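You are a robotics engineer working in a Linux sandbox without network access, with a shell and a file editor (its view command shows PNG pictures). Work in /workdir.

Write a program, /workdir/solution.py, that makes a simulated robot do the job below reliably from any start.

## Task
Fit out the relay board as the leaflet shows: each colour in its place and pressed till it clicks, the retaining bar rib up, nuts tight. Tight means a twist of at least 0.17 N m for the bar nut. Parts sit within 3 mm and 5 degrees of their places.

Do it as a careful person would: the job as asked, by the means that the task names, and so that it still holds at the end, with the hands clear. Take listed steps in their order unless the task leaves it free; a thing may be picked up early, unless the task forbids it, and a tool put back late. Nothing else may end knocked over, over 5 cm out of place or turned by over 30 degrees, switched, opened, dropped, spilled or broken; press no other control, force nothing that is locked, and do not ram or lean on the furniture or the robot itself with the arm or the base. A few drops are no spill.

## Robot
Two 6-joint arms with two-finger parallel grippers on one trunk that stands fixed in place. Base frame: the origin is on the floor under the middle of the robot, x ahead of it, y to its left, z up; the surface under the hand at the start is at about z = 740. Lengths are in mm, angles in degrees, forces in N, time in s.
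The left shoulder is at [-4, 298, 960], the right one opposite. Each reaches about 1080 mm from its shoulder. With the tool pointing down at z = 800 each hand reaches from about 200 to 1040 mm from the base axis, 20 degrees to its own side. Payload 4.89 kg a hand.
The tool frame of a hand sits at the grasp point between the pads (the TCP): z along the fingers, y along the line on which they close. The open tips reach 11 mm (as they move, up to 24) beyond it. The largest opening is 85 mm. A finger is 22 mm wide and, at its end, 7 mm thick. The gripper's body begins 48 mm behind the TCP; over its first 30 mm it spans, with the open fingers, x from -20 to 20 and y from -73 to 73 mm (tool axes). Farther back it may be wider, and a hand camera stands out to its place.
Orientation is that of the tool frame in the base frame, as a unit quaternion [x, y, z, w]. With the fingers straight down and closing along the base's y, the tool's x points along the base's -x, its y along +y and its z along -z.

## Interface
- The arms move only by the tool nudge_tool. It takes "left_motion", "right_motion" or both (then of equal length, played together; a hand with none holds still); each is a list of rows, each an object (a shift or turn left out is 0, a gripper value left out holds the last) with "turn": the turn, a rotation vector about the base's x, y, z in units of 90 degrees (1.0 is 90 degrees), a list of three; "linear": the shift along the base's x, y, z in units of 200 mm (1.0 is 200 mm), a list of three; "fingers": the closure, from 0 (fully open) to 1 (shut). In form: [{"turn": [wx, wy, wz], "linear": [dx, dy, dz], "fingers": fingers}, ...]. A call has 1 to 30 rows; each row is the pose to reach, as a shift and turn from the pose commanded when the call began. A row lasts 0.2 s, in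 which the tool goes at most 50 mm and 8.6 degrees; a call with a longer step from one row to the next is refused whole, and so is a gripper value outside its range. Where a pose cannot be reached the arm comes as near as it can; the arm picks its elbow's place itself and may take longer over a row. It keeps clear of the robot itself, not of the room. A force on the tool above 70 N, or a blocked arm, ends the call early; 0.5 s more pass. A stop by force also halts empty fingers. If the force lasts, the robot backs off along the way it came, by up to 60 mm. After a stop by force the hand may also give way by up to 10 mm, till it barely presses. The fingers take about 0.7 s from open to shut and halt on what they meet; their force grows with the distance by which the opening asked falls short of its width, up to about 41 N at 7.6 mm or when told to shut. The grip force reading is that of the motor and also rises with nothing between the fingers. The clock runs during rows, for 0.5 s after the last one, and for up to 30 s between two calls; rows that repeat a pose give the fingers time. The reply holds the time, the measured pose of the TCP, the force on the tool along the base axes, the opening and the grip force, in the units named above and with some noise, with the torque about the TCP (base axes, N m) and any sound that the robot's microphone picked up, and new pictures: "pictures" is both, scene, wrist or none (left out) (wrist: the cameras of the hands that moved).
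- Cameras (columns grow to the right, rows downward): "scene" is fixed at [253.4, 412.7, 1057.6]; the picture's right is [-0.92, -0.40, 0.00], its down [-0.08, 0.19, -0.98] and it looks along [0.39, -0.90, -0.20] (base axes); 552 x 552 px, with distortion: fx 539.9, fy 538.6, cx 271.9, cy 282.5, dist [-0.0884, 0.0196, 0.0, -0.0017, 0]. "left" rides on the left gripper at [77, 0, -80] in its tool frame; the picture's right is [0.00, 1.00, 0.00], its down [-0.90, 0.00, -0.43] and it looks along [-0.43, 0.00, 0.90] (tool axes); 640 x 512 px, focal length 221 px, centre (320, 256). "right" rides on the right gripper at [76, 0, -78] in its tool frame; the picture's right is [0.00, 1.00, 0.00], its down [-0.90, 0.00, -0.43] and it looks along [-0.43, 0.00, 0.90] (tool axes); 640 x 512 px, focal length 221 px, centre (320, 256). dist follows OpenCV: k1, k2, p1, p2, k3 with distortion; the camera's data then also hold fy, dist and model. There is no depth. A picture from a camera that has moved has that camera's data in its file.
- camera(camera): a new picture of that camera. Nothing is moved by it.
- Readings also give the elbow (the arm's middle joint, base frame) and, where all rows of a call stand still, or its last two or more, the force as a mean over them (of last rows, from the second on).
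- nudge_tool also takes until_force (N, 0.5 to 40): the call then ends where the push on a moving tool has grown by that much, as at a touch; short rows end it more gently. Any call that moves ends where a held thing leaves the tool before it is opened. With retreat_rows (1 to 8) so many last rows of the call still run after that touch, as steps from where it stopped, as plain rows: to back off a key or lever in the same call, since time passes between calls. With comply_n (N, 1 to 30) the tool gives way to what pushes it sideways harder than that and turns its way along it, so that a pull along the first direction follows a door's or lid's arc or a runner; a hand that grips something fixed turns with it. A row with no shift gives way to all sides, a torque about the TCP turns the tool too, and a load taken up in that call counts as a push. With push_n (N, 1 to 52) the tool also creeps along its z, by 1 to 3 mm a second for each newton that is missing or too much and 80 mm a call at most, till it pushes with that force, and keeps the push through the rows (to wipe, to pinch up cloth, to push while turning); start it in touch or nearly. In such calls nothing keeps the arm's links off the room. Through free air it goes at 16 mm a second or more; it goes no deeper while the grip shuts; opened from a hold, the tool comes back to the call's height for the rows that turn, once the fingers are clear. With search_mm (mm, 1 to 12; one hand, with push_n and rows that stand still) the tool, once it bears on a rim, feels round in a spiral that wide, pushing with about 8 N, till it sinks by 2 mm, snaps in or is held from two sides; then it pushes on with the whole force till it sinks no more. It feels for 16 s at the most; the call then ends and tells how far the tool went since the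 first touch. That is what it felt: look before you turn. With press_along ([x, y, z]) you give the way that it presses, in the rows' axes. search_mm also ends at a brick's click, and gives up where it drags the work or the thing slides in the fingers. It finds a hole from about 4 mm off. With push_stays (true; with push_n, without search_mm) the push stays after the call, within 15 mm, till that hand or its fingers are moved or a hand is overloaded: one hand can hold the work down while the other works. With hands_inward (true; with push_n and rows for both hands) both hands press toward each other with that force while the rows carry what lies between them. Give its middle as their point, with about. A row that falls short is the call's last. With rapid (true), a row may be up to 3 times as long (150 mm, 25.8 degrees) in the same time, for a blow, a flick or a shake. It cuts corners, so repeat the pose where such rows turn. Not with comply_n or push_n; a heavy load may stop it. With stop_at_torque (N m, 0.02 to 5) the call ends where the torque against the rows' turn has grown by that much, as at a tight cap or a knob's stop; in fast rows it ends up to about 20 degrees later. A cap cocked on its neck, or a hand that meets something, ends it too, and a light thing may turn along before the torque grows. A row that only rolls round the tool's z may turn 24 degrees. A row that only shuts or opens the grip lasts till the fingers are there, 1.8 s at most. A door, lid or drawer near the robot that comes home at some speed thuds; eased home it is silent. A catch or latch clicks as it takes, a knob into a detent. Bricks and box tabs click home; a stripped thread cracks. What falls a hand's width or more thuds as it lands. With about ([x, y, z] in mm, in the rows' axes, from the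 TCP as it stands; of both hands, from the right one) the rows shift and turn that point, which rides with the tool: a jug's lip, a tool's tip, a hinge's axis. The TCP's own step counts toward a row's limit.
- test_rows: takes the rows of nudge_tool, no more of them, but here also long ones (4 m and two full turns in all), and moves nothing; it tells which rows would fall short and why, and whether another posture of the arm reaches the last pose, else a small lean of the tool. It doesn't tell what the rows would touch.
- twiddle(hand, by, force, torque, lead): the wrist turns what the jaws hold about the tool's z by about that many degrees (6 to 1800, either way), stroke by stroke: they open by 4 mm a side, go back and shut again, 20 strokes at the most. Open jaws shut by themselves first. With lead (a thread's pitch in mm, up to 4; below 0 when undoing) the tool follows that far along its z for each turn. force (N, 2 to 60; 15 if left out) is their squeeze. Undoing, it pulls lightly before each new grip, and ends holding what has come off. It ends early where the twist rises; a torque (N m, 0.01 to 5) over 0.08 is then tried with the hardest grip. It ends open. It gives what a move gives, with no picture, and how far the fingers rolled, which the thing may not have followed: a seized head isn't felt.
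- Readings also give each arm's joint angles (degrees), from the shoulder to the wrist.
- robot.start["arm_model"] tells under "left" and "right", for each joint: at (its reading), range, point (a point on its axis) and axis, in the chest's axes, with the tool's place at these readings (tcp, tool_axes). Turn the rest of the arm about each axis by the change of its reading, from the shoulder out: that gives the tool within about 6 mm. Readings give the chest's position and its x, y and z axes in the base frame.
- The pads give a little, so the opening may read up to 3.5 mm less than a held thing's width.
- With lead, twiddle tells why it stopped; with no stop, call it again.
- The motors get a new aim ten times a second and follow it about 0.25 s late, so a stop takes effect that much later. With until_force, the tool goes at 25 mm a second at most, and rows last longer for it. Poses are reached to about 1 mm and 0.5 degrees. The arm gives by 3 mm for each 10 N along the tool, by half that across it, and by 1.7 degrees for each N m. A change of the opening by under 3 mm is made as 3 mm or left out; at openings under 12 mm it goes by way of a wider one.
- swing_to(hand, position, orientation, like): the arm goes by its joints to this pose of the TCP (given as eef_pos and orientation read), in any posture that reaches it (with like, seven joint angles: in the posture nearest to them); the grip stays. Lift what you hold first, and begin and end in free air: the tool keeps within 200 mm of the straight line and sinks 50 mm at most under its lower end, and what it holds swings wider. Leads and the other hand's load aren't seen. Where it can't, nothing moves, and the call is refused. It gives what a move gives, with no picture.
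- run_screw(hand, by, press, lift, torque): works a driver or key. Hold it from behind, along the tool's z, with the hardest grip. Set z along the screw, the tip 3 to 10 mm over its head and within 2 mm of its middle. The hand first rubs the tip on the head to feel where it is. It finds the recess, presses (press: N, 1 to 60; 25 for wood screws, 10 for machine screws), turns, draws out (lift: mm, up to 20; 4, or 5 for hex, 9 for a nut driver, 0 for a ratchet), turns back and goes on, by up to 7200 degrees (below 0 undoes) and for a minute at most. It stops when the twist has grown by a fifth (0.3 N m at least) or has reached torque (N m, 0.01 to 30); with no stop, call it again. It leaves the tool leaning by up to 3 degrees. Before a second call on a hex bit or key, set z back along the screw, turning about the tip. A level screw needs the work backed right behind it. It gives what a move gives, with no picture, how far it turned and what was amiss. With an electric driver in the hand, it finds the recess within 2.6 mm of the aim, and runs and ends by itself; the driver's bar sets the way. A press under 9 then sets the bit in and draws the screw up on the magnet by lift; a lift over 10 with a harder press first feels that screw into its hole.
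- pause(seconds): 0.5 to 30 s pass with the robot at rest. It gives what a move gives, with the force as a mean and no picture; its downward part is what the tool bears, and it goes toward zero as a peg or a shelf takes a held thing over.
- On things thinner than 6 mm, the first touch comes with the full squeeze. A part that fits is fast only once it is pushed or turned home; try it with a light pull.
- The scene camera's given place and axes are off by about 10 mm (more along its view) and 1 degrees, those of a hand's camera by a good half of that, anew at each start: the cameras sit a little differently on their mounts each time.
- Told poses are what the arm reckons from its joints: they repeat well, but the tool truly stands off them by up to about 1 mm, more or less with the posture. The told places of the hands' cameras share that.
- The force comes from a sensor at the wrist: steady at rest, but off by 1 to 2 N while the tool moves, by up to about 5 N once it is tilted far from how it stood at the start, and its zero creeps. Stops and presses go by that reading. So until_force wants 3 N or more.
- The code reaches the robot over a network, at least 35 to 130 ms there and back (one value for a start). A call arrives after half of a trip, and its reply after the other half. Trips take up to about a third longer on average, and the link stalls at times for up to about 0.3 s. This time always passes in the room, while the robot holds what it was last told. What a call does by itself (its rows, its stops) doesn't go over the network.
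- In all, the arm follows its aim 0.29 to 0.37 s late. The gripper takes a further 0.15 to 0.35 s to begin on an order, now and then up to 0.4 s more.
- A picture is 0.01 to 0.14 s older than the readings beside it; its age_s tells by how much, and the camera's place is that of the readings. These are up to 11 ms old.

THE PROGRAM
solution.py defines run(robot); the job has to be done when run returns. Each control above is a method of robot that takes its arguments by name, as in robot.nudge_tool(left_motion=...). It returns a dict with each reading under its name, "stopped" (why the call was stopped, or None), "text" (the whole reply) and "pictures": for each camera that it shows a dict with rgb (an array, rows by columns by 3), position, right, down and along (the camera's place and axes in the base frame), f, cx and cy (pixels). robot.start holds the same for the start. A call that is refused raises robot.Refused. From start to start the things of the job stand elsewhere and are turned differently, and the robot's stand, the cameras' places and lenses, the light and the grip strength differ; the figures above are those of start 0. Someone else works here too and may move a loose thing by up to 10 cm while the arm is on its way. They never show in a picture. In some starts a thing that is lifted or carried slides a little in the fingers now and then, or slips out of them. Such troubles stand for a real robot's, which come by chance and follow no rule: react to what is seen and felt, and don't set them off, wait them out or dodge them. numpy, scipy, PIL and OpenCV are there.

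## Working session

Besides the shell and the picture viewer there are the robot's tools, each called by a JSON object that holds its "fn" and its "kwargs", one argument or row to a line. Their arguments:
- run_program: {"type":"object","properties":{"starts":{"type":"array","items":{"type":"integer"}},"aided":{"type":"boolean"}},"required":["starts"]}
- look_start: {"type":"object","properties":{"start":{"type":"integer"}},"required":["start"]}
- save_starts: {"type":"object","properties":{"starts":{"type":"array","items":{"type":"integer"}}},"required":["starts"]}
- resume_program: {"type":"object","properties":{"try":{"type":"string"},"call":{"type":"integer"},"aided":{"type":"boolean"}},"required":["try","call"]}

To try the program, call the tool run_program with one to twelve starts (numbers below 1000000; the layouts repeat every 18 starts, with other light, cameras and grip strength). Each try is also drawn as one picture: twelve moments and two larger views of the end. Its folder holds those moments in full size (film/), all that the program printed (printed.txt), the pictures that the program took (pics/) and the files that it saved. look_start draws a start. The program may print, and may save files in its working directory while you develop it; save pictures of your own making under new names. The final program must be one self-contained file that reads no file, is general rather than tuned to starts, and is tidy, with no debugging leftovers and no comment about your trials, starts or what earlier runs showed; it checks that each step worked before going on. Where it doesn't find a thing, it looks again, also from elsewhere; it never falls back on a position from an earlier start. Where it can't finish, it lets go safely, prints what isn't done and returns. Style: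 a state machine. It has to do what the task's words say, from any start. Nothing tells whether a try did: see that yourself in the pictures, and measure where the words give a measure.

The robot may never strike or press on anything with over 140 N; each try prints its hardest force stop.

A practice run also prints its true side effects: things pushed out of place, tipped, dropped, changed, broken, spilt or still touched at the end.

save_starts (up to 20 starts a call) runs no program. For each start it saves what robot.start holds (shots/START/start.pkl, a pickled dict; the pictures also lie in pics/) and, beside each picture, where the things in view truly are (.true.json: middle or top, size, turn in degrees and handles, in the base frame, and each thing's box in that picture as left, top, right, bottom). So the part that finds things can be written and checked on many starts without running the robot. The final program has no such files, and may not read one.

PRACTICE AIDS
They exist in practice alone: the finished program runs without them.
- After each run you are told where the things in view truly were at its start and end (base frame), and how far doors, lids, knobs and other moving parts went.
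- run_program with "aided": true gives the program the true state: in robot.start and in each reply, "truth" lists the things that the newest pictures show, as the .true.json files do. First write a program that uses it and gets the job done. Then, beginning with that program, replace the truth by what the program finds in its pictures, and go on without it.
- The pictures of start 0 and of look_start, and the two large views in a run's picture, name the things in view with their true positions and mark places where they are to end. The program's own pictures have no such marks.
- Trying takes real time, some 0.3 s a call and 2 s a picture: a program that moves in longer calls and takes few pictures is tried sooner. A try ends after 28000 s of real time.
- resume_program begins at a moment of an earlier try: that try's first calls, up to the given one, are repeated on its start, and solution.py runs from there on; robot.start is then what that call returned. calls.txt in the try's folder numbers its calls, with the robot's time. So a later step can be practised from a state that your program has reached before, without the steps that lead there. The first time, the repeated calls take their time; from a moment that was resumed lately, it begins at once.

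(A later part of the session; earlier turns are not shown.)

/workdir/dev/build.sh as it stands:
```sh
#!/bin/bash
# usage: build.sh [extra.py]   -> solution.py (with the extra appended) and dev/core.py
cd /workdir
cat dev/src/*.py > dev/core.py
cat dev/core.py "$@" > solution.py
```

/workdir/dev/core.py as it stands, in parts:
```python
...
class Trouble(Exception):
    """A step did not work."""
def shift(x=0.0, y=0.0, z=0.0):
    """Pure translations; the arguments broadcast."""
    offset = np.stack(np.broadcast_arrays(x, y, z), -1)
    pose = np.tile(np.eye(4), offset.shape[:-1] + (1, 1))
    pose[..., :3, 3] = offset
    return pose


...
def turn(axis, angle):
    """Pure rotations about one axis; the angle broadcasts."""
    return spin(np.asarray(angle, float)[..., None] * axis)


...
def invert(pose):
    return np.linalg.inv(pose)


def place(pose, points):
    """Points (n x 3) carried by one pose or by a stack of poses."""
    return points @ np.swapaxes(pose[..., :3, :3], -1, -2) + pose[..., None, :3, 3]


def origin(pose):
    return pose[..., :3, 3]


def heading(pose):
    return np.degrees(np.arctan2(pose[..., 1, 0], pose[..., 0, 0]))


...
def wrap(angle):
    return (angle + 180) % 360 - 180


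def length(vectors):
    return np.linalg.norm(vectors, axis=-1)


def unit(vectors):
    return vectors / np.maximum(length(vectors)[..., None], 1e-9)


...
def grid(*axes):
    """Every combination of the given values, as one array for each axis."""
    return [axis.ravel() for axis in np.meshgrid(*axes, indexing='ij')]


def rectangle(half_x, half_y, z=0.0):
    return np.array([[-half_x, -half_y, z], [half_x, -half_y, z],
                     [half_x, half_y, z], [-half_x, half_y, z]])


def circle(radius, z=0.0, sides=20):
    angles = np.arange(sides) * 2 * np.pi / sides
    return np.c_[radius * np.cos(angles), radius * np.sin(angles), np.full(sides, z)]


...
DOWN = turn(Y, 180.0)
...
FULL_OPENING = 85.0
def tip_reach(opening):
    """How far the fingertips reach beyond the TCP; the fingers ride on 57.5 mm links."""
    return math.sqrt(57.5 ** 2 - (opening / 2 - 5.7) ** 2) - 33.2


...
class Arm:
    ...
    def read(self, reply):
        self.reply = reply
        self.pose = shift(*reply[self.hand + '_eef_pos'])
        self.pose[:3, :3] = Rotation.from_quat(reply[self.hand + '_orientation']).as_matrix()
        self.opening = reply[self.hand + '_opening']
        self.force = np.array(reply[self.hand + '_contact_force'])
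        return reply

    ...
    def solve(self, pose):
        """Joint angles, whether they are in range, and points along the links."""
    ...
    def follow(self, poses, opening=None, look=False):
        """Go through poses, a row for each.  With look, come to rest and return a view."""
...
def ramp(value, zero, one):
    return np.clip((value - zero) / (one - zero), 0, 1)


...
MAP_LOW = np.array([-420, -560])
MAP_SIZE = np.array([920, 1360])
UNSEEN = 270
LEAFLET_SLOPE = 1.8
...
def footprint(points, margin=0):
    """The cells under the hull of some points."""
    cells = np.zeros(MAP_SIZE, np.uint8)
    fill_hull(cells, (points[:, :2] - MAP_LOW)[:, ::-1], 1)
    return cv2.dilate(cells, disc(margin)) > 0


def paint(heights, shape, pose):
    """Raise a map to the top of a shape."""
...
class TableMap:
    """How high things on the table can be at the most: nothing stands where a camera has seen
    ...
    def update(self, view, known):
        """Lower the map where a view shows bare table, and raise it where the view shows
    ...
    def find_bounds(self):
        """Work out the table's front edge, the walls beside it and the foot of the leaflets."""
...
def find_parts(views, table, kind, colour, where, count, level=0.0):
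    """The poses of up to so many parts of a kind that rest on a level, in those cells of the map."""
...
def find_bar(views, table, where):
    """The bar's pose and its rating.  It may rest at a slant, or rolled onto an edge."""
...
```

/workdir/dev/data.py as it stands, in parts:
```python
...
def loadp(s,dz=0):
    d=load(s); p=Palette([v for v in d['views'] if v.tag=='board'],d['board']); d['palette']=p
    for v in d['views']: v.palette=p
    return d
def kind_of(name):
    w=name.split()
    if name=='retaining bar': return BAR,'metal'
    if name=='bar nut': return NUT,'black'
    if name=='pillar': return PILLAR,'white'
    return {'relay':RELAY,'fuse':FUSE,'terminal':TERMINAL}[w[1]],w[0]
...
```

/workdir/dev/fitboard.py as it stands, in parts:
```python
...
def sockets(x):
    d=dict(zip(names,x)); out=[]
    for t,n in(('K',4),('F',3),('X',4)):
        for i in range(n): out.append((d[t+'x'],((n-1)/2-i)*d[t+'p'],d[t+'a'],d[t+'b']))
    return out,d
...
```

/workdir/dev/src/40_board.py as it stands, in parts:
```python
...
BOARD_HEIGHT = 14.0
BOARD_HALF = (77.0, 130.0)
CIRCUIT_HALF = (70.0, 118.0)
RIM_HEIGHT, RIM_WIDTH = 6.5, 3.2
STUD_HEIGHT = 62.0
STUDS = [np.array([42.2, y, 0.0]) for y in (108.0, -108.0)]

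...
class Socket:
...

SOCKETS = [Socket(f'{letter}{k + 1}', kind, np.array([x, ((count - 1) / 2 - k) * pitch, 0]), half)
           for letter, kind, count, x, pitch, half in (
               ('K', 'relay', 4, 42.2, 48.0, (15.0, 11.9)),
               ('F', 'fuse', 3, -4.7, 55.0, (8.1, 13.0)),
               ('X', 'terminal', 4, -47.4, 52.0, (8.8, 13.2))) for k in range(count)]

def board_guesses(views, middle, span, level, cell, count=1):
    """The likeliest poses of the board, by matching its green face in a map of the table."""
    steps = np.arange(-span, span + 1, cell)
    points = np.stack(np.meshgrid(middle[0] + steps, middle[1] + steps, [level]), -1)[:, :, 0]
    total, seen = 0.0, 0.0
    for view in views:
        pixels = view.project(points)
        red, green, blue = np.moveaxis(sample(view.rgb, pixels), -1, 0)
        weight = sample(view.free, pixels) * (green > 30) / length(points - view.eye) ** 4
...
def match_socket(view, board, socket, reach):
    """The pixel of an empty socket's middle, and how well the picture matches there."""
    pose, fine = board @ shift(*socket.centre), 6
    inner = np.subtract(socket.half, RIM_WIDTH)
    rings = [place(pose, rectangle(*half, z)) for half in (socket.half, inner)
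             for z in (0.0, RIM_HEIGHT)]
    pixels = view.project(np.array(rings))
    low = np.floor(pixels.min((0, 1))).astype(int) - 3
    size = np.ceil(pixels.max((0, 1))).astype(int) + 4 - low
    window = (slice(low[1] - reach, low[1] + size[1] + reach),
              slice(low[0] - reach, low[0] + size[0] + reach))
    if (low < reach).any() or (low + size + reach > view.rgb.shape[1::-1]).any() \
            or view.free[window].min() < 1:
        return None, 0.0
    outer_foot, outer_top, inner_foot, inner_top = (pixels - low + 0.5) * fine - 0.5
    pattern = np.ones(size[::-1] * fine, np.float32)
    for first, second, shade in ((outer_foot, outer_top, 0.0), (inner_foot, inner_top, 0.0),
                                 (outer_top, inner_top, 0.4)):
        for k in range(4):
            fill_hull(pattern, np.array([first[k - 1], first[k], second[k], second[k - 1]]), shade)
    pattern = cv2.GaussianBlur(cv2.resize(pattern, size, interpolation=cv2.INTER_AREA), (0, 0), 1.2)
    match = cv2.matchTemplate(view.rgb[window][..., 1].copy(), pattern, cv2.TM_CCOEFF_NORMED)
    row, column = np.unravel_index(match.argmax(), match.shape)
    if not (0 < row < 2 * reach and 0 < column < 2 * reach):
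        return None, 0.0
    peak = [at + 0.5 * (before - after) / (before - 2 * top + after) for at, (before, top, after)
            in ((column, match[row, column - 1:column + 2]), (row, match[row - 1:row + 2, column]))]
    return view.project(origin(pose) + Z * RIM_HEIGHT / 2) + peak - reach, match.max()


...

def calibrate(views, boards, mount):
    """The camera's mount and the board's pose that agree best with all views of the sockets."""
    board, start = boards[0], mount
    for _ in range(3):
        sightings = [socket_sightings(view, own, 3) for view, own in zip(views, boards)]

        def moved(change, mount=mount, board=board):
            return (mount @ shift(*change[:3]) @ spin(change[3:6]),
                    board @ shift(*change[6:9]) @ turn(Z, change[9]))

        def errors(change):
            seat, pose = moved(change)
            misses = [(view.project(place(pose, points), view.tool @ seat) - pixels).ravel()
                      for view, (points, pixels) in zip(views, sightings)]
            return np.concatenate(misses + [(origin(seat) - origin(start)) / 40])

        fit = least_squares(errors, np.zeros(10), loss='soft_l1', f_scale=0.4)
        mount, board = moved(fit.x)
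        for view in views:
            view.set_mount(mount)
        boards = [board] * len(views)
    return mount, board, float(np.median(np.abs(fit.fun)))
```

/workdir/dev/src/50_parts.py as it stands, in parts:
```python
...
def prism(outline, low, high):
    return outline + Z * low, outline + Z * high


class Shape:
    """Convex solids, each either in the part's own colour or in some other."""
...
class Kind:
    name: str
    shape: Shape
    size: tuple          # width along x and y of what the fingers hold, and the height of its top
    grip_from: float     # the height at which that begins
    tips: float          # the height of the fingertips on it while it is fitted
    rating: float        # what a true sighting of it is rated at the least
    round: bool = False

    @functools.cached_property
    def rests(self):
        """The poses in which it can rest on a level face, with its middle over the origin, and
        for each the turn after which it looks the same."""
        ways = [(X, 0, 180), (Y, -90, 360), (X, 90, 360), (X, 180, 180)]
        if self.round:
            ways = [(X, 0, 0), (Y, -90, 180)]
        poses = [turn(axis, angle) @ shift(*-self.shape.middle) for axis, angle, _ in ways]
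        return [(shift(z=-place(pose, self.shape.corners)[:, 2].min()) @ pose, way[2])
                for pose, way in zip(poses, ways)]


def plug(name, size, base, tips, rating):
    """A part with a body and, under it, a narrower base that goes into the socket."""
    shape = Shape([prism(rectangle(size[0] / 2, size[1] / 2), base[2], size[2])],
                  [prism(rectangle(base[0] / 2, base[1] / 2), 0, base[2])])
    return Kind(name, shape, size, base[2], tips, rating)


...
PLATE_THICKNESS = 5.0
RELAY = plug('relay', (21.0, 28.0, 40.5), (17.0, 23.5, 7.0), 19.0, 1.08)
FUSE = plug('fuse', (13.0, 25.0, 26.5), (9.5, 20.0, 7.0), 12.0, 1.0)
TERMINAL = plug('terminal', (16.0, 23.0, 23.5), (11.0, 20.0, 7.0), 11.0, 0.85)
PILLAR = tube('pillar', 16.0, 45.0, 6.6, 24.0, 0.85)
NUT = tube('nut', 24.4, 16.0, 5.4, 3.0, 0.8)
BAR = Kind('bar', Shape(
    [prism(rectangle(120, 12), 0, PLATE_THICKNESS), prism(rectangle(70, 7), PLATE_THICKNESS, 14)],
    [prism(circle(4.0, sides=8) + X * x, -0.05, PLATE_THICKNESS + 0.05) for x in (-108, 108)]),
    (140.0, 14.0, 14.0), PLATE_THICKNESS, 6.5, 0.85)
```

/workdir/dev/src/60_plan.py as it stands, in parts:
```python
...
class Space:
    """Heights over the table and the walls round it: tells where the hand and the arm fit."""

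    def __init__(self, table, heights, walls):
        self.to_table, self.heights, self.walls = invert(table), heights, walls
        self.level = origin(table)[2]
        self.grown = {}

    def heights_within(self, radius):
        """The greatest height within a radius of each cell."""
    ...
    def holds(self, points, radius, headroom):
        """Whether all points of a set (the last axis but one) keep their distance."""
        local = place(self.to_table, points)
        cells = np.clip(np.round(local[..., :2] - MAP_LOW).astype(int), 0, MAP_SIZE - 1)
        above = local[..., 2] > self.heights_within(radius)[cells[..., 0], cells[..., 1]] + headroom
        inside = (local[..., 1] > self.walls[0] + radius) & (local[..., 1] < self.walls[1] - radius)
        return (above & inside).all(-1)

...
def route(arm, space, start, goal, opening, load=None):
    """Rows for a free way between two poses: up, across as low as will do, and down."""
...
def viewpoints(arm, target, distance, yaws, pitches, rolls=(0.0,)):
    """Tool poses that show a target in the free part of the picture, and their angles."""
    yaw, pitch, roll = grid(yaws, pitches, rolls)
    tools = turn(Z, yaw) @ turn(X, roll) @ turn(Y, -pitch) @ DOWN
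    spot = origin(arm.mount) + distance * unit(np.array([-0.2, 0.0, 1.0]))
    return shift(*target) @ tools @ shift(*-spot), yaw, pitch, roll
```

```bash
cd /workdir; python3 - <<'E'
p='/workdir/dev/src/40_board.py'; s=open(p).read()
s=s.replace("for z in (0.0, RIM_HEIGHT)]","for z in (-RIM_REFLECTION, RIM_HEIGHT)]")
s=s.replace("RIM_HEIGHT, RIM_WIDTH = 6.5, 3.2\n","RIM_HEIGHT, RIM_WIDTH = 6.5, 3.2\nRIM_REFLECTION = 4.0     # the rims seem to reach this far into the glossy face\n")
s=s.replace('''def calibrate(views, boards, mount):
    """The camera's mount and the board's pose that agree best with all views of the sockets."""''','''def calibrate(views, boards, mount, level=None):
    """The camera's mount and the board's pose that agree best with all views of the sockets,
    and with the board's level if that has been felt."""''')
s=s.replace('''            return np.concatenate(misses + [(origin(seat) - origin(start)) / 40])
''','''            felt = np.full(30, 0.0 if level is None else origin(pose)[2] - level)
            return np.concatenate(misses + [(origin(seat) - origin(start)) / 40, felt])
''')
s=s.replace("    return mount, board, float(np.median(np.abs(fit.fun)))","    return mount, board")
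s=s.replace('''    name: str
    kind: str
    centre''','''    name: str
    centre''')
a=s.index("SOCKETS = ["); b=s.index("def board_guesses")
s=s[:a]+'''SOCKETS = [Socket(f'{letter}{k + 1}', np.array([x, ((count - 1) / 2 - k) * pitch, 0]), half)
           for letter, count, x, pitch, half in (('K', 4, 42.2, 48.0, (15.0, 11.9)),
                                                 ('F', 3, -4.7, 55.0, (8.1, 13.0)),
                                                 ('X', 4, -47.4, 52.0, (8.8, 13.2)))
           for k in range(count)]


'''+s[b:]
open(p,'w').write(s)

p='/workdir/dev/src/50_parts.py'; s=open(p).read()
s=s.replace('''

def plug(''','''
    @functools.cached_property
    def turns(self):
        """The turns after which it looks the same."""
        turns = turn(Z, np.arange(0.0, 360, 15 if self.round else 180))
        return np.concatenate([turns, shift(z=self.size[2]) @ turn(X, 180) @ turns]
                              if self.round else [turns])


def plug(''')
s+='''BOARD_SHAPE = Shape([prism(rectangle(*BOARD_HALF), -BOARD_HEIGHT, 0)]
                    + [prism(rectangle(*s.half) + s.centre, 0, RIM_HEIGHT) for s in SOCKETS]
                    + [prism(circle(3.5, sides=8) + stud, 0, STUD_HEIGHT) for stud in STUDS])


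@dataclass(eq=False)
class Step:
    """A part that the leaflet asks for, and its place on the board."""
    name: str
    kind: Kind
    colour: str
    place: np.ndarray
    entry: float         # how far above its place it first meets the board

    def __str__(self):
        return f'{self.colour} {self.kind.name} {self.name}'


def leaflet():
    """The leaflet's steps, in their order."""
    plugs = ([(RELAY, colour) for colour in ('orange', 'blue', 'blue', 'orange')]
             + [(FUSE, colour) for colour in ('red', 'yellow', 'brown')]
             + [(TERMINAL, colour) for colour in ('green', 'green', 'grey', 'green')])
    steps = [Step('in ' + socket.name, kind, colour,
                  shift(*socket.centre) @ turn(Z, 90 * (kind is RELAY)), RIM_HEIGHT)
             for socket, (kind, colour) in zip(SOCKETS, plugs)]
    studs = list(zip(('on the left stud', 'on the right stud'), STUDS))
    steps += [Step(name, PILLAR, 'white', shift(*stud), STUD_HEIGHT) for name, stud in studs]
    level = PILLAR.size[2]
    steps += [Step('on the pillars', BAR, 'metal', shift(STUDS[0][0], 0, level) @ turn(Z, 90),
                   STUD_HEIGHT - level)]
    level += PLATE_THICKNESS
    return steps + [Step(name, NUT, 'black', shift(*stud + Z * level), STUD_HEIGHT - level)
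                    for name, stud in studs]
'''
s=s.replace('''            ways = [(X, 0, 0), (Y, -90, 180)]
''','''            ways = [(X, 0, 0), (Y, -90, 180)]
''')
open(p,'w').write(s)
E
cat > dev/src/65_grips.py <<'E'


# ------------------------------------------------------------------------------------- grips
# A grip is the pose of the tool in the frame of the part that it holds.

@dataclass
class Grips:
    poses: np.ndarray
    widths: np.ndarray       # between the pads
    tips: np.ndarray         # the corners of the fingertips
    costs: np.ndarray


def faces_of(kind):
    """The pairs of faces by which a part can be held: a frame between them, with y along the
    line on which the fingers close, the faces' half extents along its x and z, and their gap."""
    x, y, top = kind.size
    body, half = shift(z=(kind.grip_from + top) / 2), (top - kind.grip_from) / 2
    if kind.round:
        return [(body @ turn(Z, angle), 4.0, half, y) for angle in range(0, 360, 15)]
    faces = [(body @ turn(Z, angle), x / 2, half, y) for angle in (0, 180)]
    if kind is not BAR:
        faces += [(body @ turn(Z, angle), y / 2, half, x) for angle in (90, 270)]
        faces += [(shift(z=top / 2) @ turn(X, angle), x / 2 - 2, y / 2 - 2, top + 0.5)
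                  for angle in (90, 270)]
    return faces


@functools.cache
def grips_of(kind):
    """Every grip in which enough of the pads bears on a part."""
    groups = []
    tilt, aside, depth = grid(np.arange(0.0, 360, 10), np.arange(-9.0, 10, 3), np.arange(-12, 22, 1.0))
    tips = turn(Y, tilt) @ shift(aside, 0, depth)
    for face, half_x, half_z, width in faces_of(kind):
        x, z = grid(*[(np.arange(8) - 3.5) / 4 * min(half, 22) for half in (half_x, half_z)])
        on_pad = place(invert(tips), np.c_[x, 0 * x, z])
        covered = ((abs(on_pad[..., 0]) < 11) & (on_pad[..., 2] < 0)).mean(1)
        area = 4 * min(half_x, 22) * min(half_z, 22)
        bearing = np.minimum(covered * area / min(area, 330), 1)
        corners = place(face @ tips, rectangle(11, width / 2 + 7.5))
        good = bearing > 0.28
        if kind is BAR:
            good &= (corners[..., 2].min(1) > PLATE_THICKNESS + 1) & (abs(tilt - 180) <= 30)
        costs = 25 * (1 - bearing) ** 2 + 0.25 * abs(aside) + 4 * (width > kind.size[1] + 1)
        groups.append((face @ tips[good] @ shift(z=-tip_reach(width)), np.full(good.sum(), width),
                       corners[good], costs[good]))
    return Grips(*map(np.concatenate, zip(*groups)))


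def fitting_grips(kind):
    """The grips, straight from above, in which a part is fitted."""
    return kind.turns[:24] @ shift(z=kind.tips + tip_reach(kind.size[1])) @ DOWN


def turning_grips(kind):
    """Grips in which a part that lies on its side is easily stood up."""
    tip = shift(7.5 - kind.size[0] / 2, 0, kind.size[2] / 2 + 1)
    return (tip @ turn(Y, -120) @ turn(Z, 180) @ shift(z=-tip_reach(kind.size[1])))[None]


def lean(poses):
    """How far tools are from pointing straight down."""
    return np.degrees(np.arccos(np.clip(-poses[..., 2, 2], -1, 1)))


def effort(arm, poses, start):
    """A cost for going to poses from a given one, and for straining the arm there."""
    joints, good, _ = arm.solve(poses)
    travel = abs(joints - arm.solve(start)[0]) @ [0.03, 0.03, 0.03, 0.02, 0.02, 0.012]
    spare = np.minimum(joints - arm.limits[:, 0], arm.limits[:, 1] - joints)
    return np.where(good, travel + 5 * ramp(spare, 18, 0).sum(-1), np.inf)


def first_admitted(costs, admits, limit=1):
    """The indices of the cheapest few candidates that pass a test."""
    order, passed = np.argsort(costs)[:np.isfinite(costs).sum()], []
    for start in range(0, len(order), 150):
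        some = order[start:start + 150]
        passed += list(some[admits(some)])
        if len(passed) >= limit:
            break
    return passed[:limit]


@dataclass
class Plan:
    """How to take a part, and where to put it: in its place, or on the table for another grip."""
    grip: np.ndarray
    width: float
    gap: float               # between each open pad and the part
    target: np.ndarray
    final: bool

    @property
    def opening(self):
        return self.width + 2 * self.gap


class Planner:
    """Finds grips for one part, and spots to put it down, among everything else."""

    GAPS = ((8.0, 3.0), (5.0, 2.0), (3.0, 1.0))      # finger gaps, and margins round the fingers

    def __init__(self, arm, space, kind):
        self.arm, self.space, self.kind = arm, space, kind

    def takes(self, tools, width, gap, margin):
        """Which tool poses leave room to come down open, to shut and to look from above."""
        good = self.space.admits(self.arm, tools, width + 2 * gap, margin)
        good[good] = self.space.admits(self.arm, tools[good], width, margin)
        good[good] = self.space.admits(self.arm, hover(tools[good]), width + 2 * gap, margin)
        return good

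    def plan(self, pose, goal):
        """The shortest way on for a part; without a goal it is only moved aside."""
        ways = [(0, 0), (0, 1), (1, 0), (1, 1), (0, 2), (1, 2), (2, 0), (2, 1), (2, 2)]
        for way, tier in ways:
            gap, margin = self.GAPS[tier]
            if way == 0:
                plan = self.direct(pose, goal, gap, margin) if goal is not None else None
            elif way == 1 or not (self.kind.round or self.kind is BAR):
                plan = self.by_way_of_table(pose, way == 1, gap, margin)
            if plan:
                return plan
        return None

    def direct(self, pose, goal, gap, margin):
        grips, width = fitting_grips(self.kind), self.kind.size[1]
        if self.kind.round:
            grips = np.concatenate([grips, self.kind.turns[-1] @ grips])
        tools = pose @ grips
        costs = effort(self.arm, tools, self.arm.pose) + np.where(lean(tools) < 50, 0, np.inf)
        if self.kind is not BAR:
            costs[lean(tools) > 3] = np.inf
        for k in first_admitted(costs, lambda some: self.takes(tools[some], width, gap, margin), 3):
            target = self.fitting_pose(goal, grips[k], tools[k])
            if target is not None:
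                return Plan(grips[k], width, gap, target, True)
        return None

    def fitting_pose(self, goal, grip, start):
        """Of the like poses of a part in its place, the one that suits a grip best."""
        targets = goal @ self.kind.turns
        tools = targets @ grip
        costs = effort(self.arm, tools, start) + np.where(lean(tools) < 12, 0, np.inf)
        best = first_admitted(costs, lambda some: self.takes(
            tools[some], self.kind.size[1], RELEASE_GAP, 1.5))
        return targets[best[0]] if best else None

    def by_way_of_table(self, pose, upright, gap, margin):
        grips = grips_of(self.kind)
        rest = self.kind.rests[0 if upright else 1][0]
        tools = pose @ grips.poses
        under = (grips.tips @ pose[2, :3] + pose[2, 3]).min(1) - self.space.level
        later = (grips.tips @ rest[2, :3] + rest[2, 3]).min(1)
        leans = np.array([lean(tools), lean(rest @ grips.poses)])
        able = np.flatnonzero((under > 1.9) & (later > 2.4) & (leans < 72).all(0)
                              & (abs((rest @ grips.poses)[:, 2, 1]) < 0.1))
        costs = (grips.costs[able] + ((leans[:, able] / 30) ** 2).sum(0)
                 + effort(self.arm, tools[able], self.arm.pose))
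        widths = grips.widths[able]

        def admits(some):
            good = np.zeros(len(some), bool)
            for width in np.unique(widths[some]):
                same = widths[some] == width
                good[same] = self.takes(tools[able[some[same]]], width, gap, margin)
            return good

        for _ in range(8):
            for k in first_admitted(costs, admits):
                grip = grips.poses[able[k]]
                target = self.spot(upright, grip, widths[k], pose @ grip)
                if target is not None:
                    return Plan(grip, widths[k], gap, target, False)
                costs[(costs < costs[k]) | (abs(grips.poses[able, :3, :3] - grip[:3, :3]).max(
                    (1, 2)) < 0.01)] = np.inf
                break
            else:
                break
        return None

    def spot(self, upright, grip, width, start):
        """A pose on bare table for a held part, from which it can be taken on."""
        kind, space = self.kind, self.space
        rest = kind.rests[0 if upright else 1][0]
        next_grips = fitting_grips(kind)[::4 if kind.round else 1] if upright else turning_grips(kind)
        x, y, yaw = grid(np.arange(-200.0, 180, 20), np.arange(-400.0, 400, 20), np.arange(0.0, 360, 15))
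        poses = space.table @ shift(x, y) @ turn(Z, yaw) @ rest
        room = space.room(place(poses, kind.shape.surface[::7] if kind is BAR else kind.shape.corners))
        poses, room = poses[room > 12], room[room > 12]
        costs = (effort(self.arm, poses @ grip, start) + 12 * ramp(room, 42, 12)
                 + np.min([effort(self.arm, poses @ g, start) for g in next_grips], 0)
                 + length(origin(poses) - origin(start)) / 50
                 + length(origin(poses) - origin(space.table)) / 120)

        def admits(some):
            good = self.takes(poses[some] @ grip, width, 7.0, 3.0)
            good[good] = np.any([self.takes(poses[some[good]] @ g, kind.size[1], 8.0, 3.0)
                                 for g in next_grips], 0)
            return good

        best = first_admitted(costs, admits)
        return poses[best[0]] if best else None


RELEASE_GAP = 4.0
HOVER = 45.0


def hover(tools):
    """Poses above those of a grip; the way down keeps the part between the fingers."""
    across = tools[..., :3, 1]
    up = unit(Z - across * across[..., 2:])
    return shift(*np.moveaxis(HOVER * up, -1, 0)) @ tools
E
python3 - <<'E'
p='/workdir/dev/src/60_plan.py'; s=open(p).read()
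s=s.replace('''    def __init__(self, table, heights, walls):
        self.to_table, self.heights, self.walls = invert(table), heights, walls
        self.level = origin(table)[2]
        self.grown = {}
''','''    def __init__(self, table, heights, walls, open_top=None):
        self.table, self.heights, self.walls, self.open_top = table, heights, walls, open_top
        self.level = origin(table)[2]
        self.grown = {}

    def cells(self, points):
        """Points in the table's frame, and the cells under them."""
        local = place(invert(self.table), points)
        cells = np.clip(np.round(local[..., :2] - MAP_LOW).astype(int), 0, MAP_SIZE - 1)
        return local, (cells[..., 0], cells[..., 1])

    @functools.cached_property
    def distances(self):
        inner = cv2.erode(self.open_top.astype(np.uint8), np.ones((41, 41)))
        return cv2.distanceTransform(inner * (self.heights <= 3).astype(np.uint8), cv2.DIST_L2, 5)

    def room(self, points):
        """How far sets of points keep from other things, and from a strip along the table's edges."""
        return self.distances[self.cells(points)[1]].min(-1)
''')
s=s.replace('''        local = place(self.to_table, points)
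        cells = np.clip(np.round(local[..., :2] - MAP_LOW).astype(int), 0, MAP_SIZE - 1)
        above = local[..., 2] > self.heights_within(radius)[cells[..., 0], cells[..., 1]] + headroom
''','''        local, cells = self.cells(points)
        above = local[..., 2] > self.heights_within(radius)[cells] + headroom
''')
open(p,'w').write(s)
E
cat > dev/src/70_bench.py <<'E'


# ------------------------------------------------------------------------------------- bench

@dataclass(eq=False)
class Part:
    kind: Kind
    colour: str
    pose: np.ndarray
    fitted: bool = False

    @property
    def middle(self):
        return place(self.pose, self.kind.shape.middle[None])[0]


def blind_space(board):
    """The room that can be counted on round the board before the table is mapped."""
    behind = np.arange(MAP_SIZE[0]) + MAP_LOW[0] - 165
    heights = np.clip(behind * LEAFLET_SLOPE, 70, UNSEEN).astype(np.int16)
    return Space(board @ shift(z=-BOARD_HEIGHT), np.tile(heights[:, None], MAP_SIZE[1]), (-435, 5000))


class Bench:
    """What is known of the board, the table and the parts, and the moves that rely on it."""

    def __init__(self, arm, board):
        self.arm, self.board = arm, board
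        self.palette = self.map = self.held = None
        self.parts = []

    @property
    def table(self):
        return self.board @ shift(z=-BOARD_HEIGHT)

    def outline(self, part, margin):
        return footprint(place(invert(self.table) @ part.pose, part.kind.shape.corners), margin)

    def known_heights(self, without=None):
        heights = np.zeros(MAP_SIZE, np.int16)
        paint(heights, BOARD_SHAPE, shift(z=BOARD_HEIGHT))
        for part in self.parts:
            if part is not without and part is not self.held:
                paint(heights, part.kind.shape, invert(self.table) @ part.pose)
        return heights

    def space(self, without=None):
        """The room for the arm, perhaps as if one part were not there."""
        if self.map is None:
            return blind_space(self.board)
        heights = np.minimum(self.map.heights, self.map.ceiling)
        heights[footprint(rectangle(*BOARD_HALF), 2)] = 0
        for part in self.parts:
            if part is not self.held:
                heights[self.outline(part, 3)] = 0
        return Space(self.table, np.maximum(heights, self.known_heights(without)), self.map.walls,
                     self.map.open_top)

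    def notice(self, view):
        """Take a view into the map."""
        view.palette = self.palette
        if self.map is not None and self.held is None:
            self.map.update(view, self.known_heights())
        return view

    def go(self, pose, opening=None, load=None, look=False):
        """Go to a pose by a free way."""
        opening = opening or self.arm.opening
        way = route(self.arm, self.space(), self.arm.pose, pose, max(opening, self.arm.opening), load)
        if way is None:
            raise Trouble('there is no free way')
        view = self.arm.follow(way, None if self.held else opening, look)
        return self.notice(view) if look else None

    def look_at(self, target, distance, yaw=None, pitch=0.0):
        """A view of a place, from about the given side or from where the hand is."""
        arm, space = self.arm, self.space()
        poses, yaws, pitches, rolls = viewpoints(
            arm, target, distance, np.arange(-180.0, 180, 15), pitch + np.array([0, 10, 20, 30, 45]),
            (0, 15, -15, 30, -30))
        costs = abs(pitches - pitch) + abs(rolls) + 2 * effort(arm, poses, arm.pose)
        costs += 0 if yaw is None else abs(wrap(yaws - yaw - heading(self.board))) / 2
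        for k in first_admitted(costs, lambda some: space.admits(
                arm, poses[some], FULL_OPENING, 12), 6):
            way = route(arm, space, arm.pose, poses[k], FULL_OPENING)
            if way is not None:
                return self.notice(arm.follow(way, FULL_OPENING, look=True))
        return None
E
dev/build.sh
cat > /tmp/det.py <<'E'
from data import *
import sys,collections
for s in map(int,sys.argv[1:]):
    d=loadp(s); d['board']=d['board']@shift(z=2.1); T=d['board']@shift(z=-14); m=TableMap(T)
    known=np.zeros(MAP_SIZE,np.int16); paint(known,BOARD_SHAPE,shift(z=14))
    vs=[v for v in d['views'] if v.tag in('board','survey')]
    t0=time.time()
    for v in vs: m.update(v,known)
    m.find_bounds()
    bar,q=find_bar(vs,T,m.open_top)
    where=m.open_top&~footprint(rectangle(*BOARD_HALF),3)&~footprint(place(invert(T)@bar,BAR.shape.corners),2)
    cnt=collections.Counter(t['name'] for t in d['truth'] if 'retain' not in t['name'])
    out=[];res={'retaining bar':[bar]}
    for name,n in cnt.items():
        kind,col=kind_of(name)
        fits=find_parts(vs,T,kind,col,where,n); res[name]=fits
        if len(fits)<n: out.append(f'{name} MISSING')
        used=[]
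        for pose in fits:
            mid=place(pose,kind.shape.middle[None])[0]
            t=min([t for t in d['truth'] if t['name']==name],key=lambda t:length(mid-t['centre'])); e=length((mid-t['centre'])[:2])
            dy=0 if kind.round else wrap(math.degrees(math.atan2(-pose[1,2],-pose[0,2]))-t['yaw']-(0 if kind is RELAY else 90))
            if not(e<2.5 and abs(dy)<5 and abs(abs(pose[2,2])-kind.round)<.01) or t in used: out.append(f'{name} ({e:.1f},{dy:.0f},{pose[2,2]:.0f})')
            used.append(t)
    for v in d['views']:
        if v.tag not in('board','survey','leaflet'): m.update(v,known)
    print(s,out,round(time.time()-t0),flush=True)
    pickle.dump(dict(map=m,res=res,board=d['board'],hand=d['hand']),open(f'/workdir/data/det{s}.pkl','wb'))
E
cp /tmp/det.py dev/det.py; sed -i 's/^PYTHONPATH/OMP_NUM_THREADS=1 OPENBLAS_NUM_THREADS=1 PYTHONPATH/' dev/py; (dev/py /tmp/det.py 0 1 2 3 4 5 6 7 8 > /tmp/o1 2>&1 &  dev/py /tmp/det.py 9 10 11 12 13 14 15 16 17 > /tmp/o2 2>&1; wait); cat /tmp/o1 /tmp/o2
```

```text
0 ['bar nut (2.6,0,1)', 'blue relay (0.7,-4,0)'] 31
1 [] 38
2 [] 47
3 ['orange relay (0.9,-2,0)'] 42
4 [] 39
5 ['green terminal block (0.3,0,0)'] 34
6 ['blue relay (0.7,2,0)'] 40
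7 ['pillar (148.8,0,0)', 'green terminal block (0.7,0,0)', 'orange relay (1.2,0,0)', 'blue relay (1.0,-0,0)'] 35
8 ['pillar MISSING', 'orange relay (0.6,-25,0)', 'blue relay (0.8,-0,0)'] 32
9 ['green terminal block (1.1,1,0)'] 29
10 ['green terminal block (0.9,-1,0)', 'pillar (163.3,0,0)', 'blue relay (0.5,-0,0)'] 41
11 [] 41
12 ['orange relay (1.1,-1,0)'] 45
13 ['orange relay (0.2,0,0)'] 36
14 [] 32
15 ['pillar MISSING'] 31
16 [] 36
17 ['blue relay (1.4,-0,0)'] 36
```

```bash
cd /workdir && wc -l dev/src/*.py && cat dev/src/00* dev/src/10_geometry.py dev/src/20_arm.py
```

```text
  124 dev/src/10_geometry.py
  194 dev/src/20_arm.py
   77 dev/src/30_view.py
  143 dev/src/40_board.py
   47 dev/src/45_colour.py
  140 dev/src/50_parts.py
  101 dev/src/52_fit.py
  179 dev/src/55_map.py
  106 dev/src/60_plan.py
  216 dev/src/65_grips.py
   88 dev/src/70_bench.py
 1415 total
"""Fit out the relay board as its leaflet shows.

One arm does the job and the other is parked.  The board is found first and serves to calibrate
the hand camera.  The table is then surveyed, and a state machine takes the leaflet's steps in
their order: look at the part, stand it up on a free spot if it needs that, take it from above,
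fit it, and check the result.  Lengths are in mm and angles in degrees; poses are 4 x 4 matrices.
"""
import functools
import itertools
import math
from dataclasses import dataclass, field

import cv2
import numpy as np
from scipy import ndimage
from scipy.optimize import least_squares
from scipy.spatial.transform import Rotation


# ---------------------------------------------------------------------------------- geometry

X, Y, Z = np.eye(3)


class Trouble(Exception):
    """A step did not work."""


def shift(x=0.0, y=0.0, z=0.0):
    """Pure translations; the arguments broadcast."""
    offset = np.stack(np.broadcast_arrays(x, y, z), -1)
    pose = np.tile(np.eye(4), offset.shape[:-1] + (1, 1))
    pose[..., :3, 3] = offset
    return pose


def spin(vector):
    """Pure rotations from rotation vectors."""
    vector = np.asarray(vector, float)
    pose = np.tile(np.eye(4), vector.shape[:-1] + (1, 1))
    matrix = Rotation.from_rotvec(vector.reshape(-1, 3), degrees=True).as_matrix()
    pose[..., :3, :3] = matrix.reshape(vector.shape[:-1] + (3, 3))
    return pose


def turn(axis, angle):
    """Pure rotations about one axis; the angle broadcasts."""
    return spin(np.asarray(angle, float)[..., None] * axis)


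def frame(x_axis, y_axis, z_axis, origin):
    pose = shift(*np.moveaxis(np.asarray(origin, float), -1, 0))
    pose[..., :3, :3] = np.stack([x_axis, y_axis, z_axis], -1)
    return pose


def invert(pose):
    return np.linalg.inv(pose)


def place(pose, points):
    """Points (n x 3) carried by one pose or by a stack of poses."""
    return points @ np.swapaxes(pose[..., :3, :3], -1, -2) + pose[..., None, :3, 3]


def origin(pose):
    return pose[..., :3, 3]


def heading(pose):
    return np.degrees(np.arctan2(pose[..., 1, 0], pose[..., 0, 0]))


def turn_between(first, second):
    """The rotation vector that leads from one pose to the other."""
    return Rotation.from_matrix(second[:3, :3] @ first[:3, :3].T).as_rotvec(degrees=True)


def wrap(angle):
    return (angle + 180) % 360 - 180


def length(vectors):
    return np.linalg.norm(vectors, axis=-1)


def unit(vectors):
    return vectors / np.maximum(length(vectors)[..., None], 1e-9)


def dot(first, second):
    return (first * second).sum(-1)


def grid(*axes):
    """Every combination of the given values, as one array for each axis."""
    return [axis.ravel() for axis in np.meshgrid(*axes, indexing='ij')]


def rectangle(half_x, half_y, z=0.0):
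    return np.array([[-half_x, -half_y, z], [half_x, -half_y, z],
                     [half_x, half_y, z], [-half_x, half_y, z]])


def circle(radius, z=0.0, sides=20):
    angles = np.arange(sides) * 2 * np.pi / sides
    return np.c_[radius * np.cos(angles), radius * np.sin(angles), np.full(sides, z)]


def skin(first, second, spacing):
    """Points all over the convex solid that lies between two matching outlines."""
    def line(a, b):
        return np.linspace(a, b, math.ceil(length(b - a).max() / spacing) + 1)

    patches = [line(line(first[k - 1], first[k]), np.linspace(
        second[k - 1], second[k], len(line(first[k - 1], first[k])))) for k in range(len(first))]
    for outline in (first, second):
        rim = np.vstack([line(outline[k - 1], outline[k]) for k in range(len(outline))])
        patches.append(line(rim, np.broadcast_to(outline.mean(0), rim.shape)))
    points = np.vstack([patch.reshape(-1, 3) for patch in patches])
    return points[np.unique(np.round(points / (0.6 * spacing)), axis=0, return_index=True)[1]]


DOWN = turn(Y, 180.0)


# -------------------------------------------------------------------------------------- arms

FULL_OPENING = 85.0


def tip_reach(opening):
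    """How far the fingertips reach beyond the TCP; the fingers ride on 57.5 mm links."""
    return math.sqrt(57.5 ** 2 - (opening / 2 - 5.7) ** 2) - 33.2


def finger_solids(opening):
    """The pads and their backs, each as the two outlines that it lies between."""
    inner, tip = opening / 2, tip_reach(opening)

    def section(half_x, near, far, z):
        return rectangle(half_x, (far - near) / 2, z) + Y * (inner + (near + far) / 2)

    solids = [(section(11, 0, 7.5, tip), section(11, 0, 7.5, tip - 38)),
              (section(8, 5, 8, tip - 14), section(13.5, 2, 20, tip - 42))]
    return solids + [(a * [1, -1, 1], b * [1, -1, 1]) for a, b in solids]


def body_solids(opening):
    """The finger links and the gripper's body."""
    inner, tip = opening / 2, tip_reach(opening)
    link = (rectangle(19.5, 15.5, tip - 41) + Y * (inner + 16.5), rectangle(19.5, 30, -90) + Y * 39)
    return [link, (link[0] * [1, -1, 1], link[1] * [1, -1, 1]),
            (rectangle(20, 30, -48), rectangle(30, 36, -78)),
            (circle(39, -78, 12), circle(40, -150, 12))]


def camera_solid():
    """The hand camera's case, with room for how differently it may sit."""
    seat = shift(77, 0, -80) @ turn(Y, -25.5)
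    return place(seat, rectangle(15, 15, 2)), place(seat, rectangle(15, 15, -38))


@functools.cache
def hand_points(opening):
    """Points all over the fingers, and all over the rest of the hand."""
    return (np.vstack([skin(*solid, 2.5) for solid in finger_solids(opening)]),
            np.vstack([skin(*solid, 8.0) for solid in body_solids(opening) + [camera_solid()]]))


class Arm:
    """One arm: its kinematics, its last readings and its motion."""

    def __init__(self, robot, hand):
        self.robot, self.hand = robot, hand
        model = robot.start['arm_model'][hand]
        points, axes = np.array(model['point']), np.array(model['axis'])
        self.chest = frame(*np.array(robot.start['chest axes']), robot.start['chest position'])
        self.side = 1.0 if hand == 'right' else -1.0
        self.shoulder = place(self.chest, points[:1])[0]
        self.upper_arm = length(np.cross(points[3] - points[1], axes[1]))
        self.forearm = length(np.cross(points[4] - points[3], axes[1]))
        self.wrist_width = (points[5] - points[4]) @ axes[1]
        self.wrist_length = length(np.cross(points[6] - points[5], axes[6]))
        self.tool_length = (np.array(model['tcp']) - points[5]) @ np.array(model['tool_axes'][2])
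        self.offset = (points[5] - points[0]) @ axes[1]
        self.limits = np.array(model['range'])[[0, 1, 3, 4, 5, 6]] + [3.0, -3.0]
        self.limits[2, 0], self.limits[4] = 12.0, (22.0, 158.0)
        self.read(robot.start)
        picture = robot.start['pictures'][hand]
        camera = frame(picture['right'], picture['down'], picture['along'], picture['position'])
        self.told_mount = invert(self.pose) @ camera
        self.mount = self.told_mount.copy()

    # readings

    def read(self, reply):
        self.reply = reply
        self.pose = shift(*reply[self.hand + '_eef_pos'])
        self.pose[:3, :3] = Rotation.from_quat(reply[self.hand + '_orientation']).as_matrix()
        self.opening = reply[self.hand + '_opening']
        self.force = np.array(reply[self.hand + '_contact_force'])
        return reply

    def view(self, reply=None):
        """The hand camera's picture in a reply (the last one if none is given)."""
        picture = (reply or self.reply)['pictures'][self.hand]
        axes = np.c_[picture['right'], picture['down'], picture['along']]
        tool = self.pose.copy()
        tool[:3, :3] = Rotation.from_matrix(axes @ self.told_mount[:3, :3].T).as_matrix()
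        return View(picture, tool, self.mount, self.opening)

    # kinematics

    def wrist_axes(self, position, direction):
        """The wrist's centre, the axis of the pitch joints and the axis of joint 5."""
        centre = position - self.tool_length * direction
        out = centre - self.shoulder
        radius = np.maximum(length(out[..., :2]), abs(self.offset) + 1)
        bearing = np.arctan2(out[..., 1], out[..., 0]) - np.arcsin(self.offset / radius)
        pitch_axis = np.stack([-np.sin(bearing), np.cos(bearing), 0 * bearing], -1)
        return centre, pitch_axis, unit(np.cross(pitch_axis, direction))

    def solve(self, pose):
        """Joint angles, whether they are in range, and points along the links."""
        direction = pose[..., :3, 2]
        centre, pitch_axis, back = self.wrist_axes(origin(pose), direction)
        ahead = np.cross(pitch_axis, Z)
        wrist_2 = centre + self.wrist_length * back
        wrist_1 = wrist_2 - self.wrist_width * pitch_axis
        out, up = dot(wrist_1 - self.shoulder, ahead), (wrist_1 - self.shoulder)[..., 2]
        cosine = (out ** 2 + up ** 2 - self.upper_arm ** 2 - self.forearm ** 2) / (
            2 * self.upper_arm * self.forearm)
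        bend = np.arccos(np.clip(cosine, -1, 1))
        lift = np.arctan2(out, up) - np.arctan2(
            self.forearm * np.sin(bend), self.upper_arm + self.forearm * np.cos(bend))
        roll = np.arctan2(dot(np.cross(back, pose[..., :3, 0]), direction),
                          dot(back, pose[..., :3, 0]))
        joints = np.degrees(np.stack([
            self.side * np.arctan2(ahead[..., 1], ahead[..., 0]), lift, bend,
            lift + bend + np.arctan2(-back[..., 2], -dot(back, ahead)),
            np.arccos(np.clip(self.side * dot(pitch_axis, direction), -1, 1)),
            self.side * roll], -1))
        in_range = ((joints > self.limits[:, 0]) & (joints < self.limits[:, 1])).all(-1)
        elbow = wrist_1 - self.forearm * (np.sin(lift + bend)[..., None] * ahead
                                          + np.cos(lift + bend)[..., None] * Z)
        cap = wrist_1 - 20 * self.side * pitch_axis
        links = np.concatenate([
            np.linspace(elbow, wrist_1, 8, axis=-2), np.linspace(cap, wrist_2, 4, axis=-2),
            np.linspace(wrist_2 + 10 * back, centre - 10 * back, 4, axis=-2),
            np.linspace(centre - 20 * direction, centre + 70 * direction, 3, axis=-2)], -2)
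        return joints, in_range & (cosine < 1), links

    def blend(self, first, second, fractions):
        """Poses between two poses: straight for the TCP, and even for the last joint."""
        t = np.asarray(fractions, float)[:, None]
        position = origin(first) * (1 - t) + origin(second) * t
        axis = np.cross(first[:3, 2], second[:3, 2])
        angle = math.degrees(math.atan2(length(axis), first[:3, 2] @ second[:3, 2]))
        direction = turn(unit(axis), angle * t[:, 0])[:, :3, :3] @ first[:3, 2]
        rolls = self.solve(np.array([first, second]))[0][:, 5]
        roll = np.radians(self.side * (rolls[0] * (1 - t) + rolls[1] * t))
        back = self.wrist_axes(position, direction)[2]
        x_axis = np.cos(roll) * back + np.sin(roll) * np.cross(direction, back)
        return frame(x_axis, np.cross(direction, x_axis), direction, position)

    def trace(self, first, second, step, angle=7.5):
        """The poses after the first up to the second, in steps no longer than those given."""
        fine = self.blend(first, second, np.linspace(0, 1, 13))
        sweep = 12 * max(length(turn_between(a, b)) for a, b in zip(fine, fine[1:]))
        count = max(math.ceil(max(length(origin(second) - origin(first)) / step, sweep / angle)), 1)
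        return self.blend(first, second, np.arange(1, count + 1) / count)

    # motion

    def call(self, poses, fingers=None, **options):
        """One call of nudge_tool; the poses count from the pose that was last read."""
        rows = [{'linear': ((origin(pose) - origin(self.pose)) / 200).tolist(),
                 'turn': (turn_between(self.pose, pose) / 90).tolist()} for pose in poses]
        if fingers is not None:
            rows = [dict(row, fingers=fingers) for row in rows]
        return self.read(self.robot.nudge_tool(**{self.hand + '_motion': rows}, **options))

    def follow(self, poses, opening=None, look=False):
        """Go through poses, a row for each.  With look, come to rest and return a view."""
        poses = list(poses) + [poses[-1]] * (2 if look else 0)
        fingers = None if opening is None else closure(opening)
        while poses:
            count = len(poses) if len(poses) <= 23 else min(22, len(poses) - 4)
            batch, poses = poses[:count], poses[count:]
            options = {'pictures': 'wrist'} if look and not poses else {}
            reply = self.call(batch, fingers, **options)
            if reply['stopped']:
                raise Trouble('a move was stopped: ' + reply['stopped'])
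            if length(origin(self.pose) - origin(batch[-1])) > 12:
                raise Trouble('a move fell short')
        return self.view() if look else None

    def move(self, pose, step=12.0, **options):
        """A straight move."""
        return self.follow(self.trace(self.pose, pose, step), **options)

    def look(self):
        return self.follow([self.pose], look=True)

    def set_fingers(self, opening, **options):
        self.call([self.pose] * 3, closure(opening), **options)

    def touch(self, depth, force=4.0):
        """Sink by up to depth, and tell whether something was met."""
        count = min(30, math.ceil(depth / 1.5))
        poses = shift(z=-np.linspace(0, depth, count + 1)[1:]) @ self.pose
        return bool(self.call(poses, until_force=force)['stopped'])


def closure(opening):
    return float(np.interp(opening, [0, 17.1, 27.9, 42, 63.9, FULL_OPENING],
                           [1, 0.8, 0.67, 0.5, 0.25, 0]))cat: 'dev/src/00*': No such file or directory
```

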